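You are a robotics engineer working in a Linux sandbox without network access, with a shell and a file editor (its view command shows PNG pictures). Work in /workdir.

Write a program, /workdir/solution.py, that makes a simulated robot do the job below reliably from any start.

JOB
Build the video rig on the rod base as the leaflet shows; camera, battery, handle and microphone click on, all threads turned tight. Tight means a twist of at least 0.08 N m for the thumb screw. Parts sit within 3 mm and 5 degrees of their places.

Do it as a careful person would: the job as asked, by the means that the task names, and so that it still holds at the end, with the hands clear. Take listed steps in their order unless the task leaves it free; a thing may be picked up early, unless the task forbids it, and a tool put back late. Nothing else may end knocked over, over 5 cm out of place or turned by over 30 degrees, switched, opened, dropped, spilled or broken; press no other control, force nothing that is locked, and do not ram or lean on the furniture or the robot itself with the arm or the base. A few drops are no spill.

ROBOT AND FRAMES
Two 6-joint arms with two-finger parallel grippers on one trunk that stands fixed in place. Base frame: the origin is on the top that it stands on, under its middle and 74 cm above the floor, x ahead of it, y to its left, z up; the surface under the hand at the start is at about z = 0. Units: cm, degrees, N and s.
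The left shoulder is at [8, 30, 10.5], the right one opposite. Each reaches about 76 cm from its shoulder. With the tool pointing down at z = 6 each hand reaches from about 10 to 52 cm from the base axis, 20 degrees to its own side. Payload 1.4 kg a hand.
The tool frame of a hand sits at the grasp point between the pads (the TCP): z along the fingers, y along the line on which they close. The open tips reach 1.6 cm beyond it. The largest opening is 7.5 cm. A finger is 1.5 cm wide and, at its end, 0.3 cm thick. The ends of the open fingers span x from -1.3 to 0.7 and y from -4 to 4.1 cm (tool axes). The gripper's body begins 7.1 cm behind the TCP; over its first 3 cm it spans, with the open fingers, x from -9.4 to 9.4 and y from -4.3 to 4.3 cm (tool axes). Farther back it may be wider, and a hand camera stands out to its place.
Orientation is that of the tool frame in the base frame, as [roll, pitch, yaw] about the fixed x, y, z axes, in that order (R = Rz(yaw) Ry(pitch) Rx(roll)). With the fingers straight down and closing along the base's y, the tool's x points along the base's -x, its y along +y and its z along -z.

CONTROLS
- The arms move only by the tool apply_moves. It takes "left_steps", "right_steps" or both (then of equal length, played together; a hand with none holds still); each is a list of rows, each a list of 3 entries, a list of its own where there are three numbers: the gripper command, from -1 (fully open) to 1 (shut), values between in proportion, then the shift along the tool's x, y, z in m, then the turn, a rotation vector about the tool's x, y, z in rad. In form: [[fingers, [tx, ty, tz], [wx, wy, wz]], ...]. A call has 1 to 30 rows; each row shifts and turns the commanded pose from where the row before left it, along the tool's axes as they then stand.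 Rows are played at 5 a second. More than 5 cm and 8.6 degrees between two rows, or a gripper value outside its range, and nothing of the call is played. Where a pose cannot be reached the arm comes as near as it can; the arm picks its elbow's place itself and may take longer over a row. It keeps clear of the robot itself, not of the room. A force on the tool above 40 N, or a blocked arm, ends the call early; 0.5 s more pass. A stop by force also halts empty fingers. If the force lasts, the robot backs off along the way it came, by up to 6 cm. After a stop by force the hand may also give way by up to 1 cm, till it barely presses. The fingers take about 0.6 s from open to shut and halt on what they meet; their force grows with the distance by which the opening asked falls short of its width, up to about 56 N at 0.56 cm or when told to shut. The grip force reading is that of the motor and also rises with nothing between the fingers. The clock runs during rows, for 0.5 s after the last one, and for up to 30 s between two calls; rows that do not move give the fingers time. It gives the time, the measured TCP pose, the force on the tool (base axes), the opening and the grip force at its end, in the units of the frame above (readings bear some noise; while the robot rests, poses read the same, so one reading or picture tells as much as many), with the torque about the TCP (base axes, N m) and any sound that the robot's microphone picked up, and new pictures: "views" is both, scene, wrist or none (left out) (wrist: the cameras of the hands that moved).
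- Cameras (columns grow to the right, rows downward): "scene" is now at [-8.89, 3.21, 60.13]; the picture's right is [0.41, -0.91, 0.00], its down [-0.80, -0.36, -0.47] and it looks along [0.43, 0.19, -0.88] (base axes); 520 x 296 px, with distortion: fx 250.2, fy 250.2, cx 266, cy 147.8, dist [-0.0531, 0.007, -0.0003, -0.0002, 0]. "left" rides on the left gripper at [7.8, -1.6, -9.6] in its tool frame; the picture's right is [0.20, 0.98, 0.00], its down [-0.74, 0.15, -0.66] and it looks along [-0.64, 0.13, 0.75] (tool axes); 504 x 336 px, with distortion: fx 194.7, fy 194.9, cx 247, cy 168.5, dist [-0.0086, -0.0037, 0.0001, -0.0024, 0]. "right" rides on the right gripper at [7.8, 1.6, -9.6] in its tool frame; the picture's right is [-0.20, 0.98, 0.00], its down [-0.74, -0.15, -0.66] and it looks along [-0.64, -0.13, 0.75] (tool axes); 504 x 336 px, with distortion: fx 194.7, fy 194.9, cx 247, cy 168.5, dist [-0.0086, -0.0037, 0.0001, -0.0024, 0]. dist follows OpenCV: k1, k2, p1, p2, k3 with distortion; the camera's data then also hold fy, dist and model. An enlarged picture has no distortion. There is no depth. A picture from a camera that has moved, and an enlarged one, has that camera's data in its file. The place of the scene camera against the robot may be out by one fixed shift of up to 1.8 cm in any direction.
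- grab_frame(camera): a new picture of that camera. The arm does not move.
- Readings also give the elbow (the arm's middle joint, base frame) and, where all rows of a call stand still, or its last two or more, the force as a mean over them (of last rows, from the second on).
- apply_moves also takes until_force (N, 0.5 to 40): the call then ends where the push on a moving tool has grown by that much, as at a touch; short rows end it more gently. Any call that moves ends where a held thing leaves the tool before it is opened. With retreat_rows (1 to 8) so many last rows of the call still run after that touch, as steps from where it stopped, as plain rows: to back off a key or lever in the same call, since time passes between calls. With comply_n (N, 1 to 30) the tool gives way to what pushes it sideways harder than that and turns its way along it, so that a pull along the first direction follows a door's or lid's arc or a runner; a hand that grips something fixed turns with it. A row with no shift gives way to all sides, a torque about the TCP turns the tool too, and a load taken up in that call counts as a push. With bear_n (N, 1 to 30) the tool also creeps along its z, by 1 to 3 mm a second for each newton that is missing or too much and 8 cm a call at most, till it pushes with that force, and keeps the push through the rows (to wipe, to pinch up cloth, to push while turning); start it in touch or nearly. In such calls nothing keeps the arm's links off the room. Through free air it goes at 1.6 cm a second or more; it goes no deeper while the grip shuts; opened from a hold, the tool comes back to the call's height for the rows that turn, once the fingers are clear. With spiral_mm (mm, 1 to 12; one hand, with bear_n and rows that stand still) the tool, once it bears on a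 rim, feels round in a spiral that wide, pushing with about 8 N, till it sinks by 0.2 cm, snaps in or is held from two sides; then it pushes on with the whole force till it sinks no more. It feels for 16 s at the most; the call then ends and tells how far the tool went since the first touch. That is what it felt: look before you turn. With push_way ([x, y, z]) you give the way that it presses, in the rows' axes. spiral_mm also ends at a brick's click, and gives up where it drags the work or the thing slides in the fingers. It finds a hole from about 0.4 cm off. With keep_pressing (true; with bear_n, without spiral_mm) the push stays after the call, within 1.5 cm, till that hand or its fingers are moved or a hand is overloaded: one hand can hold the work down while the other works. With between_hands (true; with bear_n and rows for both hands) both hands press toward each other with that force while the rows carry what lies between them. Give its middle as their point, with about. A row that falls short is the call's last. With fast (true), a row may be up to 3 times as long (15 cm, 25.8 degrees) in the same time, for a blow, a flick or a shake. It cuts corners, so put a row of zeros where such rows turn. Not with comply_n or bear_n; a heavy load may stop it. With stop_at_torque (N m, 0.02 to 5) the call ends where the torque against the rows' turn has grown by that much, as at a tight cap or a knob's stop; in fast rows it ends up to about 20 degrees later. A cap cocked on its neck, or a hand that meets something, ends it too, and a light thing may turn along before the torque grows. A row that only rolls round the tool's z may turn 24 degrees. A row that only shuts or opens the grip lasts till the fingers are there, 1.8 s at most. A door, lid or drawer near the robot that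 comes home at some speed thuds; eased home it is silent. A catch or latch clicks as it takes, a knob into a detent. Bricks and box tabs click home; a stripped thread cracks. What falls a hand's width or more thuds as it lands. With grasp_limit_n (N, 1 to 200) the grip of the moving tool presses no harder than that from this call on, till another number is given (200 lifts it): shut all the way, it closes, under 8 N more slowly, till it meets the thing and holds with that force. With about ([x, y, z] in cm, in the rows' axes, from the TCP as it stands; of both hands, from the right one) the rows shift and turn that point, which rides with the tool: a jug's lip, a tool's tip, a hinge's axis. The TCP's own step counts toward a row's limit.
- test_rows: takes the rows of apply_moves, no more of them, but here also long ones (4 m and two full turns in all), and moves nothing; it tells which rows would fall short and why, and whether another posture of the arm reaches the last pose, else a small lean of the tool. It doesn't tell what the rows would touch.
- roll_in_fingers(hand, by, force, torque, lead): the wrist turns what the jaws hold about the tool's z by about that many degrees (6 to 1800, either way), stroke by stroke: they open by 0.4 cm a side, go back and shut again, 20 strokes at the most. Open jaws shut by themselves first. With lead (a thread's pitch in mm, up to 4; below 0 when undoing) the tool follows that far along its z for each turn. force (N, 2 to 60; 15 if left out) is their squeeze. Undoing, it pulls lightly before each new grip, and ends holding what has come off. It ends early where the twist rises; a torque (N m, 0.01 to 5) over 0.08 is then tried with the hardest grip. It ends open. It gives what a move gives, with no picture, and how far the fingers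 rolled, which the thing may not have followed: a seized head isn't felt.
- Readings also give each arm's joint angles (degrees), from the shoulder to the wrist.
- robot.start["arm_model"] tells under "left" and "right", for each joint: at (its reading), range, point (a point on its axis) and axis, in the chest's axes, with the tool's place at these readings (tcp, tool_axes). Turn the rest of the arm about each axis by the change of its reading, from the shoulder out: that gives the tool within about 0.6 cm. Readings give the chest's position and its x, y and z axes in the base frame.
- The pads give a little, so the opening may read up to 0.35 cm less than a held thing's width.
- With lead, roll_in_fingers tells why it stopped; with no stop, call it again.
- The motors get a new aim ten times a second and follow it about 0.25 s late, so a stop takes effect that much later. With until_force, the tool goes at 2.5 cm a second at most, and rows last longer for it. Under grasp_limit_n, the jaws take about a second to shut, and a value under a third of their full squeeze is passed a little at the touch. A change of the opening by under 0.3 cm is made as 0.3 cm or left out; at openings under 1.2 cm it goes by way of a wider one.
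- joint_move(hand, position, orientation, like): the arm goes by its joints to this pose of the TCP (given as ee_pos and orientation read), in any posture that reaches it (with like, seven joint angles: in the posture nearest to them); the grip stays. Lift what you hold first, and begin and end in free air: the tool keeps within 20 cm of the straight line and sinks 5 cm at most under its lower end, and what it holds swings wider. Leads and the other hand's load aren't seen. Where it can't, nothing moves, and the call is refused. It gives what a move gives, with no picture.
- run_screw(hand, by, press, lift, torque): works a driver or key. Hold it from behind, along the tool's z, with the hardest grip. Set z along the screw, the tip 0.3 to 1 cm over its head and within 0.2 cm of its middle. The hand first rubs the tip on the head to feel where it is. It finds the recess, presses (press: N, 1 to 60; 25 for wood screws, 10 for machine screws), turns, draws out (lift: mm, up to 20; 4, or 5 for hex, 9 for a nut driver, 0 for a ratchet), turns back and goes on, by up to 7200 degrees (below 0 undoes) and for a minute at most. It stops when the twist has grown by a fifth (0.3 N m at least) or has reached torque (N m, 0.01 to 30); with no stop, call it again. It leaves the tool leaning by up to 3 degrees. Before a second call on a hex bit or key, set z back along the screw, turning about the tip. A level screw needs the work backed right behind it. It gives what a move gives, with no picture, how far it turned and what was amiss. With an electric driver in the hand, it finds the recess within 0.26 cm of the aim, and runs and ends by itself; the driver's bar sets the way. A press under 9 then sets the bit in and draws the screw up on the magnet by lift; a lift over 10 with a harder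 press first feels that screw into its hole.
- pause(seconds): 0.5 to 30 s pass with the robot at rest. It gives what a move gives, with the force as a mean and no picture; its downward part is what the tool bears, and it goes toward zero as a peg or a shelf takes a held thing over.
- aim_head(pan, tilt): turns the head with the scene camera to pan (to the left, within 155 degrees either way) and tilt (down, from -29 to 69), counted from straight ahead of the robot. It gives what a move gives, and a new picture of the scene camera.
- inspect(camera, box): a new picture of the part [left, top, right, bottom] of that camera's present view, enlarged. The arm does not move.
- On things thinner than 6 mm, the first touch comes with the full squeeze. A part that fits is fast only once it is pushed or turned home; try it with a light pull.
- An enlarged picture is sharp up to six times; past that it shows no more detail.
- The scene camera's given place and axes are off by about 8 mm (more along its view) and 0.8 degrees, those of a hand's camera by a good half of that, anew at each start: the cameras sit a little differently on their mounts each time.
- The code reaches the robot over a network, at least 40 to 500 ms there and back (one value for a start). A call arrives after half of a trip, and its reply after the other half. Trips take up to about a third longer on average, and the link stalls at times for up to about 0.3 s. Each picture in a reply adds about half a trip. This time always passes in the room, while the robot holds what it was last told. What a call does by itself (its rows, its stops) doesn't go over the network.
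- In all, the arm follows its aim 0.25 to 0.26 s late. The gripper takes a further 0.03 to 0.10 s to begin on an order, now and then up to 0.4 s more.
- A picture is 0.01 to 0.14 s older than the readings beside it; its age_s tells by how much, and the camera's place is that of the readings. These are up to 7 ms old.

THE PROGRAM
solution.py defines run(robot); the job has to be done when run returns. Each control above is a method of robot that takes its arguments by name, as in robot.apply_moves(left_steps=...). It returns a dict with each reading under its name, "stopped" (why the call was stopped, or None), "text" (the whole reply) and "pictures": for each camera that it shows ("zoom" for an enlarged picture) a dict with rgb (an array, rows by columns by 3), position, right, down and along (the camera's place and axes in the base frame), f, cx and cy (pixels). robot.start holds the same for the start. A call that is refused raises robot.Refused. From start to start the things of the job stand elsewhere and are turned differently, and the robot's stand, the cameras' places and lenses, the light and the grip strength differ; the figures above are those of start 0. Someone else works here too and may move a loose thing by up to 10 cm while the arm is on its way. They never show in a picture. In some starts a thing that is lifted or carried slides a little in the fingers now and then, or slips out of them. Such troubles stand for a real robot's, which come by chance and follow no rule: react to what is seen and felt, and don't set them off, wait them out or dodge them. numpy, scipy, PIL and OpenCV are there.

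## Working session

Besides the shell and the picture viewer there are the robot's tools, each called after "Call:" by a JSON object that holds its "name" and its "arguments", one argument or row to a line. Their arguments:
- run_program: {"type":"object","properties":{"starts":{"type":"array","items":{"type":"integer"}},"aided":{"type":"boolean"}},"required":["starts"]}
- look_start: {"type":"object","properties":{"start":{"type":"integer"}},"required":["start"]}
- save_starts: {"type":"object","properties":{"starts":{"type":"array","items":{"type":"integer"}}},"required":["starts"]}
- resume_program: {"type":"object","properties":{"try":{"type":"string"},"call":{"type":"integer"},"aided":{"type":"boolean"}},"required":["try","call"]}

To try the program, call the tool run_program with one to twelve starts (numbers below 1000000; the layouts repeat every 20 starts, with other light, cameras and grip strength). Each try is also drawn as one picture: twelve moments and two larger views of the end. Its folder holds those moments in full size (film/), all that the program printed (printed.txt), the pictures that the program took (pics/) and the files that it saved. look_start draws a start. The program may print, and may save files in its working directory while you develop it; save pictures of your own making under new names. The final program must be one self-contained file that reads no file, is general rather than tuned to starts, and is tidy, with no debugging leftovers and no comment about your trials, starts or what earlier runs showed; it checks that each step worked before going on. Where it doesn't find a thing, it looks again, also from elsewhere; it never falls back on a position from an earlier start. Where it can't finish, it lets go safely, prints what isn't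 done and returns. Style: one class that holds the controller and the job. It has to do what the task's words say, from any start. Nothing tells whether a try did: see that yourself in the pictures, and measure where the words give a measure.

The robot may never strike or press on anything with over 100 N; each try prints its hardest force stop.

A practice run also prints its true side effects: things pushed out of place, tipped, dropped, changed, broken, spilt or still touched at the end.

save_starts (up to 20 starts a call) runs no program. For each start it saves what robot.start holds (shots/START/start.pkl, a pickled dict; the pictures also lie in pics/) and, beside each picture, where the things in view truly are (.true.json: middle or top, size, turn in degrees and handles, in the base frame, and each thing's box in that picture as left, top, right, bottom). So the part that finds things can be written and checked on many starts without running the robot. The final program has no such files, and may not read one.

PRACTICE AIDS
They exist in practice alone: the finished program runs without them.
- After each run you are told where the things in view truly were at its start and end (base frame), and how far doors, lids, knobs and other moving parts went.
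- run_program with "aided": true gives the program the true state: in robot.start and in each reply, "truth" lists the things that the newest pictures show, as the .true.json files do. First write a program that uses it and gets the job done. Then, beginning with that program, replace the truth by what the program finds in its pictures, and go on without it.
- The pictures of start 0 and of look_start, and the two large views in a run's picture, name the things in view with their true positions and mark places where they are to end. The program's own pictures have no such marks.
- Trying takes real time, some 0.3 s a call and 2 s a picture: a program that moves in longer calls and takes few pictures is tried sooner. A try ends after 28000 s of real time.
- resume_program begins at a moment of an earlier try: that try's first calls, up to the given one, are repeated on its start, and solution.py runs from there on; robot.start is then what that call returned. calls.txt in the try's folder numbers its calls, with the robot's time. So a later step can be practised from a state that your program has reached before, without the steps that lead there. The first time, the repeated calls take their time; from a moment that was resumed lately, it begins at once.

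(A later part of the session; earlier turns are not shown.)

View /tmp/m.png

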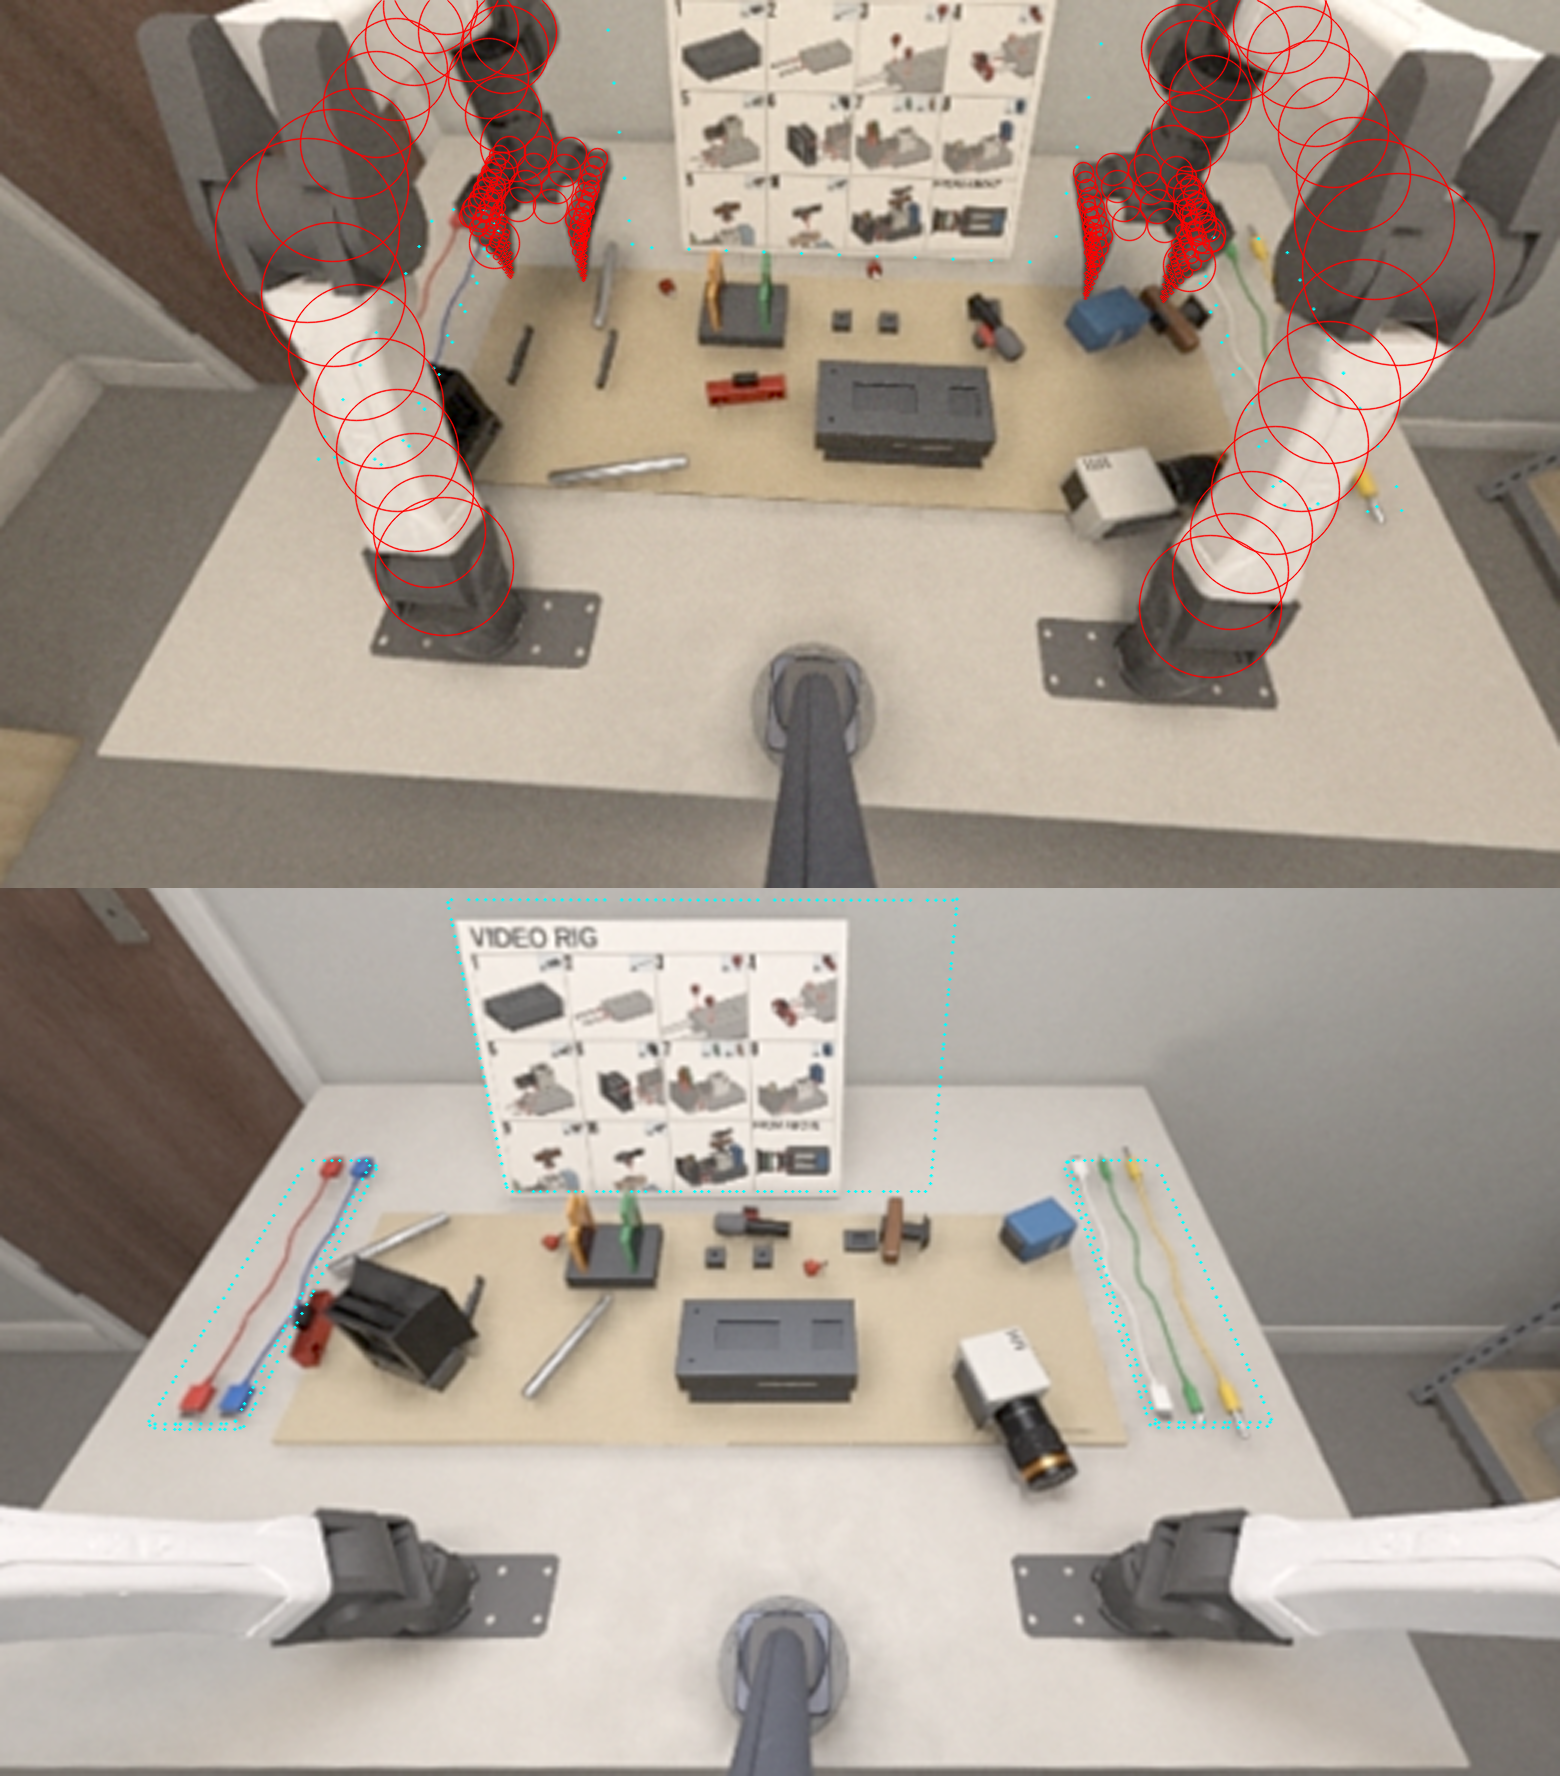

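```bash
cd /workdir; ls; ls src dev; wc -l src/*.py; cat src/a_geo.py
```

```text
dev
pics
runs
shots
solution.py
src
start0
dev:
__pycache__
arm.pkl
boot.py
boot2.py
build.py
core.py
db.pkl
fit.py
geo.py
hv.pkl
k2.py
kin.py
lay.py
models.py
mont.py
t10.py
t11.py
t12.py
t13.py
t2.py
t3.py
t4.py
t5.py
t6.py
t7.py
t8.py
t9.py
viz.py

src:
a_geo.py
b_arm.py
c_parts.py
  475 src/a_geo.py
  121 src/b_arm.py
  180 src/c_parts.py
  776 total
import itertools
from types import SimpleNamespace

import cv2
import numpy as np
from scipy.sparse.csgraph import dijkstra
from scipy.spatial import ConvexHull
from scipy.spatial.transform import Rotation

X, Y, Z = np.eye(3)

# Brightness, redness and blueness (logarithms, with the board as the reference), then their spreads.
PALETTE = {"board": (-0.05, 0.075, -0.19, 0.25, 0.04, 0.06), "white": (0.22, 0, 0, 0.25, 0.04, 0.06),
           "steel": (-0.3, 0, 0, 0.35, 0.05, 0.07), "foam": (-0.7, 0, 0.02, 0.25, 0.05, 0.07),
           "dark": (-1.1, 0, -0.02, 0.4, 0.07, 0.1), "black": (-1.6, 0, 0, 0.5, 0.08, 0.1),
           "red": (-1, 1.05, -0.23, 0.5, 0.3, 0.15), "orange": (-0.5, 0.38, -0.8, 0.45, 0.12, 0.3),
           "green": (-0.8, -0.55, -0.35, 0.45, 0.2, 0.15), "blue": (-0.5, -0.41, 0.35, 0.4, 0.12, 0.12),
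           "brown": (-0.7, 0.35, -0.31, 0.35, 0.08, 0.1)}
COLOURS = list(PALETTE)


# ---------------------------------------------------------------- rigid motions

def unit(v):
    return v / (np.linalg.norm(v, axis=-1, keepdims=True) + 1e-12)


def turn(axis, angle):
    """Rotation matrices about a coordinate axis (0, 1 or 2), in radians."""
    angle = np.asarray(angle, float)
    i, j = (axis + 1) % 3, (axis + 2) % 3
    out = np.zeros(angle.shape + (3, 3))
    out[..., axis, axis] = 1
    out[..., i, i] = out[..., j, j] = np.cos(angle)
    out[..., j, i] = np.sin(angle)
    out[..., i, j] = -np.sin(angle)
    return out


def frame(position=(0, 0, 0), axes=np.eye(3)):
    position, axes = np.asarray(position, float), np.asarray(axes, float)
    out = np.zeros(np.broadcast_shapes(position.shape[:-1], axes.shape[:-2]) + (4, 4))
    out[..., :3, :3], out[..., :3, 3], out[..., 3, 3] = axes, position, 1
    return out


def inverse(pose):
    back = np.swapaxes(pose[..., :3, :3], -1, -2)
    return frame(-(back @ pose[..., :3, 3:])[..., 0], back)


def carry(pose, points):
    """Points (n, 3) taken through one pose or a stack of poses."""
    return points @ np.swapaxes(pose[..., :3, :3], -1, -2) + pose[..., None, :3, 3]


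def shifted(pose, by):
    return frame(pose[..., :3, 3] + by, pose[..., :3, :3])


def from_twist(twist):
    return frame(twist[..., :3], Rotation.from_rotvec(twist[..., 3:]).as_matrix())


def to_twist(pose):
    return np.concatenate([pose[..., :3, 3], Rotation.from_matrix(pose[..., :3, :3]).as_rotvec()], -1)


def apart(a, b):
    """The distance in cm and the angle in degrees between poses."""
    cosine = (np.sum(a[..., :3, :3] * b[..., :3, :3], (-1, -2)) - 1) / 2
    return np.linalg.norm(a[..., :3, 3] - b[..., :3, 3], axis=-1), np.degrees(np.arccos(np.clip(cosine, -1, 1)))


def adjoint(pose):
    out = np.zeros((6, 6))
    out[:3, :3] = out[3:, 3:] = pose[:3, :3]
    out[:3, 3:] = np.cross(pose[:3, 3], pose[:3, :3], axis=0)
    return out


def spread(shift, degrees):
    """Covariance of a pose from standard deviations in cm and degrees."""
    return np.diag(np.r_[np.broadcast_to(shift, 3), np.radians(np.broadcast_to(degrees, 3))] ** 2)


# ---------------------------------------------------------------- shapes

def solid(points, colour, rounding=0.0, rings=()):
    """A convex solid, grown by a rounding radius, with the rims of its holes as rings."""
    points = np.asarray(points, float)
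    hull = ConvexHull(points)
    normals = hull.equations[:, :3]
    edges = []
    for face, (corners, others) in enumerate(zip(hull.simplices, hull.neighbors)):
        for k, other in enumerate(others):
            bend = normals[face] @ normals[other]
            if other > face and bend < 0.9999:
                a, b = points[np.delete(corners, k)]
                edges.append((a, b, normals[face], normals[other], bend < 0.8 and rounding < 0.3, rounding))
    for ring, normal in rings:
        edges += [(a, b, normal, normal, True, 0.0) for a, b in zip(ring, np.roll(ring, -1, 0))]
    planes = hull.equations[np.unique(hull.equations.round(4) + 0.0, axis=0, return_index=True)[1]]
    middle = (points.min(0) + points.max(0)) / 2
    return SimpleNamespace(points=points, colour=colour, rounding=rounding, edges=edges,
                           faces=points[hull.simplices], face_normals=normals,
                           normals=planes[:, :3], offsets=rounding - planes[:, 3], middle=middle,
                           half=np.ptp(points, axis=0) / 2 + rounding,
                           radius=np.linalg.norm(points - middle, axis=1).max() + rounding)


def corners(xs, ys, zs):
    return np.array(list(itertools.product(*[np.atleast_1d(s) for s in (xs, ys, zs)])), float)


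def both(half, middle=0.0):
    return middle - half, middle + half


def box(xs, ys, zs, colour, rounding=0.0, rings=()):
    inner = [(low + rounding, high - rounding) for low, high in (xs, ys, zs)]
    return solid(corners(*inner), colour, rounding, rings)


def circle(middle, radius, axis, sides=24):
    angle = (np.arange(sides) + 0.5) * 2 * np.pi / sides
    u, v = np.eye(3)[(axis + 1) % 3], np.eye(3)[(axis + 2) % 3]
    return np.asarray(middle) + 1.003 * radius * (np.outer(np.cos(angle), u) + np.outer(np.sin(angle), v))


def drum(axis, profile, colour, middle=(0, 0, 0), rings=()):
    """A solid of revolution from (place along the axis, radius) pairs."""
    points = [circle(np.array(middle) + along * np.eye(3)[axis], radius, axis) for along, radius in profile]
    return solid(np.vstack(points), colour, 0.0, rings)


def rectangle(xs, ys, z):
    return corners(xs, ys, z)[[0, 1, 3, 2]]


def foot(half_x, ys, top, colour, depth=0.6, chamfer=0.3):
    """The chamfered plug under a part that clicks on."""
    tip = corners(both(half_x - chamfer), (ys[0] + chamfer, ys[1] - chamfer), top - depth)
    return solid(np.vstack([corners(both(half_x), ys, (top - depth + chamfer, top)), tip]), colour)


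def shape(solids, step=0.25):
    """Solids joined to one rigid shape, with their edges cut into short pieces."""
    rows = []
    for owner, part in enumerate(solids):
        for a, b, left, right, crease, rounding in part.edges:
            length = np.linalg.norm(b - a)
            count = max(1, round(length / max(step, length / 60)))
            for share in (np.arange(count) + 0.5) / count:
                rows.append(np.r_[a + share * (b - a), (b - a) / length, left, right,
                                  crease, rounding, length / count, owner])
    rows = np.array(rows)
    points = np.vstack([part.points for part in solids])
    middle = (points.min(0) + points.max(0)) / 2
    return SimpleNamespace(solids=solids, points=points, middle=middle, skin=skin(solids), templates={},
                           radius=max(np.linalg.norm(s.points - middle, axis=1).max() + s.rounding for s in solids),
                           at=rows[:, :3], along=rows[:, 3:6], left=rows[:, 6:9], right=rows[:, 9:12],
                           crease=rows[:, 12] > 0, rounding=rows[:, 13], length=rows[:, 14],
                           owner=rows[:, 15].astype(int))


def skin(solids, count=500):
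    """Points spread over the surface of solids, with their normals and colours."""
    faces = np.vstack([part.faces + part.rounding * part.face_normals[:, None] for part in solids])
    normals = np.vstack([part.face_normals for part in solids])
    owner = np.concatenate([np.full(len(part.faces), k) for k, part in enumerate(solids)])
    area = np.linalg.norm(np.cross(faces[:, 1] - faces[:, 0], faces[:, 2] - faces[:, 0]), axis=1)
    weight = np.cumsum(area / np.sqrt(np.bincount(owner, area))[owner])
    face = np.searchsorted(weight, (np.arange(count) + 0.5) / count * weight[-1])
    mix = np.random.default_rng(0).dirichlet(np.ones(3), count)
    return SimpleNamespace(at=np.einsum("ij,ijk->ik", mix, faces[face]), normal=normals[face], owner=owner[face],
                           colour=np.array([COLOURS.index(part.colour) for part in solids])[owner[face]])


def facing(model, eye):
    """The surface points of a model that show well from the eye."""
    spots = select(model.skin, np.sum(unit(eye - model.skin.at) * model.skin.normal, 1) > 0.35)
    return select(spots, ~hidden(model, eye, spots.at, spots.owner, 0.0))


def hidden(model, eye, points, owner=None, margin=-0.03):
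    """Which points the model hides from the eye, all in the model's frame."""
    out = np.zeros(len(points), bool)
    rays = points - eye
    reach = np.linalg.norm(rays, axis=1)
    for index, part in enumerate(model.solids):
        to_middle = part.middle - eye
        ahead = np.clip(rays @ to_middle / reach, 0, reach)
        near = to_middle @ to_middle - 2 * ahead * (rays @ to_middle) / reach + ahead ** 2
        near = (near < (part.radius + margin) ** 2) & ~out
        if owner is not None:
            near &= owner != index
        if not near.any():
            continue
        slope = rays[near] @ part.normals.T
        slope[np.abs(slope) < 1e-9] = 1e-9
        cross = (part.offsets + margin - part.normals @ eye) / slope
        enter = np.where(slope < 0, cross, 0).max(1)
        out[near] = enter < np.where(slope > 0, cross, 1).min(1).clip(max=1)
    return out


def gaps(model, points, radii, cap):
    """The room between balls and a model, in the model's frame, up to a cap."""
    out = np.full(len(points), float(cap))
    for part in model.solids:
        room = np.linalg.norm(np.maximum(np.abs(points - part.middle) - part.half, 0), axis=1) - radii
        near = np.flatnonzero(room < cap)
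        sunk = (points[near] @ part.normals.T - part.offsets).max(1)
        out[near] = np.minimum(out[near], np.where(sunk > 0, np.maximum(room[near], sunk - radii[near]),
                                                   sunk - radii[near]))
    return out


def outline(model, eye):
    """The edge pieces of a model that show from the eye: points, directions and outward sides."""
    to_eye = eye - model.at
    left = np.einsum("ij,ij->i", to_eye, model.left) > model.rounding
    right = np.einsum("ij,ij->i", to_eye, model.right) > model.rounding
    rim = left != right
    keep = np.flatnonzero(rim | (model.crease & left))
    rim, mean = rim[keep], unit(model.left[keep] + model.right[keep])
    side = unit(np.cross(model.along[keep], to_eye[keep]))
    side *= np.where(np.einsum("ij,ij->i", side, mean) < 0, -1, 1)[:, None]
    points = model.at[keep] + model.rounding[keep, None] * np.where(rim[:, None], side, mean)
    seen = ~hidden(model, eye, points, model.owner[keep])
    keep = keep[seen]
    return SimpleNamespace(at=points[seen], along=model.along[keep], side=side[seen], rim=rim[seen],
                           length=model.length[keep], owner=model.owner[keep])


def select(record, keep):
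    return SimpleNamespace(**{key: value[keep] for key, value in vars(record).items()})


# ---------------------------------------------------------------- pictures

def make_view(picture):
    """A picture without lens distortion, with its camera's given pose."""
    rgb, f = np.asarray(picture["rgb"], np.uint8), float(picture["f"])
    centre = np.array([picture["cx"], picture["cy"]], float) - 0.5
    if picture.get("dist") is not None:
        lens = np.array([[f, 0, centre[0]], [0, picture.get("fy", f), centre[1]], [0, 0, 1]])
        plain = np.array([[f, 0, centre[0]], [0, f, centre[1]], [0, 0, 1]])
        grid = cv2.initUndistortRectifyMap(lens, np.asarray(picture["dist"], float), None, plain,
                                           rgb.shape[1::-1], cv2.CV_32FC1)
        rgb = cv2.remap(rgb, *grid, cv2.INTER_CUBIC, borderMode=cv2.BORDER_REPLICATE)
    axes = np.array([picture["right"], picture["down"], picture["along"]], float).T
    return SimpleNamespace(image=rgb.astype(np.float32), f=f, centre=centre, size=np.array(rgb.shape[1::-1]),
                           given=frame(picture["position"], Rotation.from_matrix(axes).as_matrix()),
                           edge_maps=None, colours=None)


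def project(view, points):
    return view.centre + view.f * points[..., :2] / np.maximum(points[..., 2:], 0.5)


def in_picture(view, pixels, border=3):
    return np.all((pixels > border) & (pixels < view.size - 1 - border), -1)


def edge_maps(view):
    """For eight edge directions, each pixel's distance to the nearest such edge."""
    if view.edge_maps is None:
        soft = cv2.GaussianBlur(np.log(view.image + 25), (0, 0), 1.0)
        dx, dy = (cv2.Sobel(soft, cv2.CV_32F, *order) / 8 for order in ((1, 0), (0, 1)))
        best = (dx ** 2 + dy ** 2).argmax(2)[..., None]
        dx, dy = (np.take_along_axis(d, best, 2)[..., 0] for d in (dx, dy))
        edges = cv2.Canny((dx * 1000).astype(np.int16), (dy * 1000).astype(np.int16), 22, 45, L2gradient=True) > 0
        angle = np.arctan2(dy, dx) * 8 / np.pi
        view.edge_maps = np.stack([cv2.distanceTransform(
            np.uint8(~(edges & (np.abs((angle - k + 4) % 8 - 4) < 1))), cv2.DIST_L2, 3) for k in range(8)])
    return view.edge_maps


def pieces_in_view(view, model, pose, blocked=None, most=400):
    """Visible edge pieces of a model at a pose in the camera's frame, evenly thinned."""
    pieces = outline(model, inverse(pose)[:3, 3])
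    points = carry(pose, pieces.at)
    pieces.pixel = project(view, points)
    run = project(view, points + 0.01 * pieces.along @ pose[:3, :3].T) - pieces.pixel
    out = project(view, points + 0.01 * pieces.side @ pose[:3, :3].T) - pieces.pixel
    normal = unit(run[:, ::-1] * [1, -1])
    pieces.normal = normal * np.where(np.sum(normal * out, 1) < 0, -1, 1)[:, None]
    pieces.span = np.linalg.norm(run, axis=1) * 100 * pieces.length
    pieces.depth = points[:, 2]
    keep = in_picture(view, pieces.pixel) & (pieces.depth > 3)
    if blocked is not None and keep.any():
        keep[keep] = ~blocked(points[keep])
    pieces = select(pieces, keep)
    if len(pieces.span):
        total = np.cumsum(pieces.span)
        marks = np.arange(total[0] / 2, total[-1], max(3, total[-1] / most))
        pieces = select(pieces, np.unique(np.searchsorted(total, marks)))
        pieces.span = np.full(len(pieces.at), total[-1] / len(pieces.at))
    return pieces


def edge_candidates(view, pieces, reach):
    """Places and contrasts of the edges met along each piece's normal."""
    steps = np.arange(-reach - 2, reach + 2.5, 1.0)
    along = pieces.normal[:, ::-1] * [1, -1]
    profile = 0
    for aside in (-2, -1, 0, 1, 2):
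        at = (pieces.pixel + aside * along)[:, None] + steps[:, None] * pieces.normal[:, None]
        profile = profile + cv2.remap(view.image, at.astype(np.float32), None, cv2.INTER_LINEAR,
                                      borderMode=cv2.BORDER_REPLICATE) / 5
    change = profile[:, 2:] - profile[:, :-2]
    slope = np.linalg.norm(change, axis=2)
    contrast = np.linalg.norm(change / (profile[:, 2:] + profile[:, :-2] + 50), axis=2)[:, 1:-1]
    before, here, after = slope[:, :-2], slope[:, 1:-1], slope[:, 2:]
    peak = (here > before) & (here >= after)
    place = steps[2:-2] + np.where(peak, 0.5 * (after - before) / np.maximum(2 * here - before - after, 1e-6), 0)
    return place, peak * np.clip((contrast - 0.025) / 0.15, 0, 1)


def pixel_rates(view, pose, pieces):
    """How far each piece moves along its normal for a twist of the model in its own frame."""
    points = carry(pose, pieces.at)
    slant = np.sum(pieces.normal * points[:, :2], 1) / points[:, 2]
    rate = (np.c_[pieces.normal, -slant] * (view.f / points[:, 2:])) @ pose[:3, :3]
    return np.c_[rate, np.cross(pieces.at, rate)]


def coarse_search(view, pieces, pose, cov, rng):
    """The twist, drawn from the prior, that best lays the pieces on the picture's edges."""
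    pieces = select(pieces, np.linspace(0, len(pieces.at) - 1, min(120, len(pieces.at))).astype(int))
    maps = edge_maps(view)
    kind = np.round(np.arctan2(pieces.normal[:, 1], pieces.normal[:, 0]) * 8 / np.pi).astype(int) % 8
    values, vectors = np.linalg.eigh(cov)
    root = vectors * np.sqrt(values.clip(0))
    rates = pixel_rates(view, pose, pieces) @ root
    width = np.sqrt(np.mean(np.sum(rates ** 2, 1)))
    draws = np.vstack([np.zeros(6), 1.3 * rng.standard_normal((1500, 6))])
    for scale in (0.35, 0.22, 0.13, 0.08, 0.05):
        pixels = project(view, carry(pose @ from_twist(draws @ root.T), pieces.at))
        column, row = np.moveaxis(np.clip(pixels + 0.5, 0, view.size - 1).astype(int), -1, 0)
        blur = max(1.5, scale * width)
        score = np.mean(1 / (1 + (maps[kind, row, column] / blur) ** 2), 1) - 0.004 * np.sum(draws ** 2, 1)
        best = draws[np.argsort(-score)[:25]]
        draws = np.vstack([best, np.repeat(best, 24, 0) + 1.3 * scale * rng.standard_normal((600, 6))])
    return root @ best[0]


def track(view, model, pose, cov, rng, blocked=None):
    """Fit a model to a picture from a prior pose in the camera's frame.

    Gives the pose, the picture's information about it, and the share of edges that were found.
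    """
    pieces = pieces_in_view(view, model, pose, blocked)
    if len(pieces.at) < 12:
        return None
    rates = pixel_rates(view, pose, pieces)
    width = np.sqrt(np.mean(np.sum(rates @ cov * rates, 1)))
    twist = coarse_search(view, pieces, pose, cov, rng) if width > 2.5 else np.zeros(6)
    prior = np.linalg.inv(cov + 1e-10 * np.eye(6))
    for blurs in ((np.clip(0.25 * width, 3, 6), 3, 2.2), (2.2, 1.5, 1.1), (1.1, 0.8, 0.8)):
        now = pose @ from_twist(twist)
        pieces = pieces_in_view(view, model, now, blocked)
        if len(pieces.at) < 12:
            return None
        place, contrast = edge_candidates(view, pieces, int(2.5 * blurs[0]) + 3)
        rates = pixel_rates(view, now, pieces)
        slack = 0.02 * view.f / pieces.depth
        noise = (0.4 ** 2 + slack ** 2) * max(1.0, len(slack) / 25)
        step = np.zeros(6)
        for blur in np.repeat(blurs, 2):
            miss = place - (rates @ step)[:, None]
            chance = contrast * np.exp(-0.5 * miss ** 2 / (blur ** 2 + slack ** 2)[:, None])
            total = chance.sum(1)
            found = total / (total + 0.12)
            error = np.sum(chance * place, 1) / (total + 1e-9)
            weighted = rates.T * (found / noise)
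            info, pull = weighted @ rates, weighted @ error
            step = np.linalg.solve(info + prior, pull - prior @ twist)
        twist = to_twist(from_twist(twist) @ from_twist(step))
    return SimpleNamespace(pose=pose @ from_twist(twist), twist=twist, info=info, pull=pull - info @ step,
                           share=float(np.mean(found) / 0.85), count=len(found),
                           support=float(np.sum((found - 0.4) * pieces.span * np.where(pieces.rim, 1, 0.3))), surprise=float(twist @ prior @ twist),
                           pieces=pieces, found=found, error=error - rates @ step, rates=rates, noise=noise)


def colour_maps(view):
    """For each colour of the palette, how well each pixel matches it."""
    if view.colours is None:
        level = np.log(cv2.GaussianBlur(view.image, (0, 0), 0.7) / view.board + 0.06) - np.log(1.06)
        level = np.stack([level.mean(2), level[..., 0] - level[..., 1] + 0.075, level[..., 2] - level[..., 1] - 0.19])
        table = np.float32(list(PALETTE.values()))[..., None, None]
        near = np.stack([(1 + np.sum(((level - row[:3]) / row[3:]) ** 2, 0) / 6) ** -3 for row in table])
        view.colours = near / (near + near[0] + 0.04)
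    return view.colours


def look_up(view, maps, kinds, points):
    column, row = np.moveaxis(np.clip(project(view, points) + 0.5, 0, view.size - 1).astype(int), -1, 0)
    return maps[kinds, row, column]


def colour_match(view, model, pose, blocked=None):
    """How well the picture shows the model's colours at a pose in the camera's frame."""
    spots = facing(model, inverse(pose)[:3, 3])
    points = carry(pose, spots.at)
    keep = in_picture(view, project(view, points))
    if blocked is not None and keep.any():
        keep[keep] = ~blocked(points[keep])
    return float(look_up(view, colour_maps(view), spots.colour[keep], points[keep]).mean()) if keep.any() else 0.0


def thinned(record, count, weight=None):
    total = np.cumsum(np.ones(len(record.at)) if weight is None else weight)
    return select(record, np.searchsorted(total, (np.arange(count) + 0.5) / count * total[-1]))


def template(model, eye):
    """Some edge pieces and surface points that show from about this eye."""
    key = tuple(np.round(8 * unit(eye - model.middle))) + (round(2 * np.log(np.linalg.norm(eye - model.middle))),)
    if key not in model.templates:
        pieces = outline(model, eye)
        model.templates[key] = thinned(pieces, 60, pieces.length), thinned(facing(model, eye), 50)
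    return model.templates[key]


def lowest(model, axes):
    return min((part.points @ axes[2]).min() - part.rounding for part in model.solids)


def guesses(view, camera, model, key, rests, spots, floor, count):
    """The best resting poses of a model whose key solid lies over one of the spots (n, 2).

    camera is the camera's pose and floor gives the height of the surface under spots.
    """
    back, edges, colours = inverse(camera), edge_maps(view), colour_maps(view)
    anchor, found = model.solids[key].middle, []
    for down in rests:
        tipped = Rotation.align_vectors([-Z], [down])[0].as_matrix()
        places = np.c_[spots, floor(spots) + anchor @ tipped[2] - lowest(model, tipped)]
        seen = carry(back, places)
        likely = look_up(view, colours, COLOURS.index(model.solids[key].colour), seen) > 0.45
        if model.solids[key].colour in ("red", "orange", "green"):
            near = cv2.dilate(colours[COLOURS.index(model.solids[key].colour)], np.ones((3, 3)),
                              iterations=int(0.7 * view.f / np.median(seen[:, 2])))
            likely = look_up(view, near[None], 0, seen) > 0.6
        places = places[likely & in_picture(view, project(view, seen))]
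        cells = np.unique(np.floor(places[:, :2] / 10), axis=0, return_inverse=True)[1].ravel()
        for cell in np.unique(cells):
            here = places[cells == cell]
            middle, seen = here.mean(0), carry(back, here)[:, None]
            blur = max(1.5, 0.25 * view.f / seen[:, 0, 2].mean())
            for yaw in np.linspace(0, 2 * np.pi, int(np.clip(7 * model.radius, 20, 48)), endpoint=False):
                axes = turn(2, yaw) @ tipped
                pieces, patches = template(model, anchor + (camera[:3, 3] - middle) @ axes)
                into = (back[:3, :3] @ axes).T
                points = (pieces.at - anchor) @ into
                run = np.subtract(*project(view, seen.mean(0) + [points + 0.01 * pieces.along @ into, points]))
                kinds = np.round(np.arctan2(run[:, 0], -run[:, 1]) * 8 / np.pi).astype(int) % 8
                score = (np.mean(1 / (1 + (look_up(view, edges, kinds, seen + points) / blur) ** 2), 1)
                         * look_up(view, colours, patches.colour, seen + (patches.at - anchor) @ into).mean(1))
                found.append((score.max(), frame(here[score.argmax()] - axes @ anchor, axes)))
    best = []
    for score, pose in sorted(found, key=lambda entry: -entry[0]):
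        if len(best) < count and all(np.linalg.norm(carry(pose, model.points) - carry(other, model.points), axis=1).max()
                                     > 0.5 * model.radius for _, other in best):
            best.append((score, pose))
    return best


def about_middle(model, pose, shift, degrees):
    """Covariance of a model's own twist from spreads along and about the world's axes at its middle."""
    change = adjoint(frame(model.middle, pose[:3, :3].T))
    return change @ spread(shift, degrees) @ change.T
```

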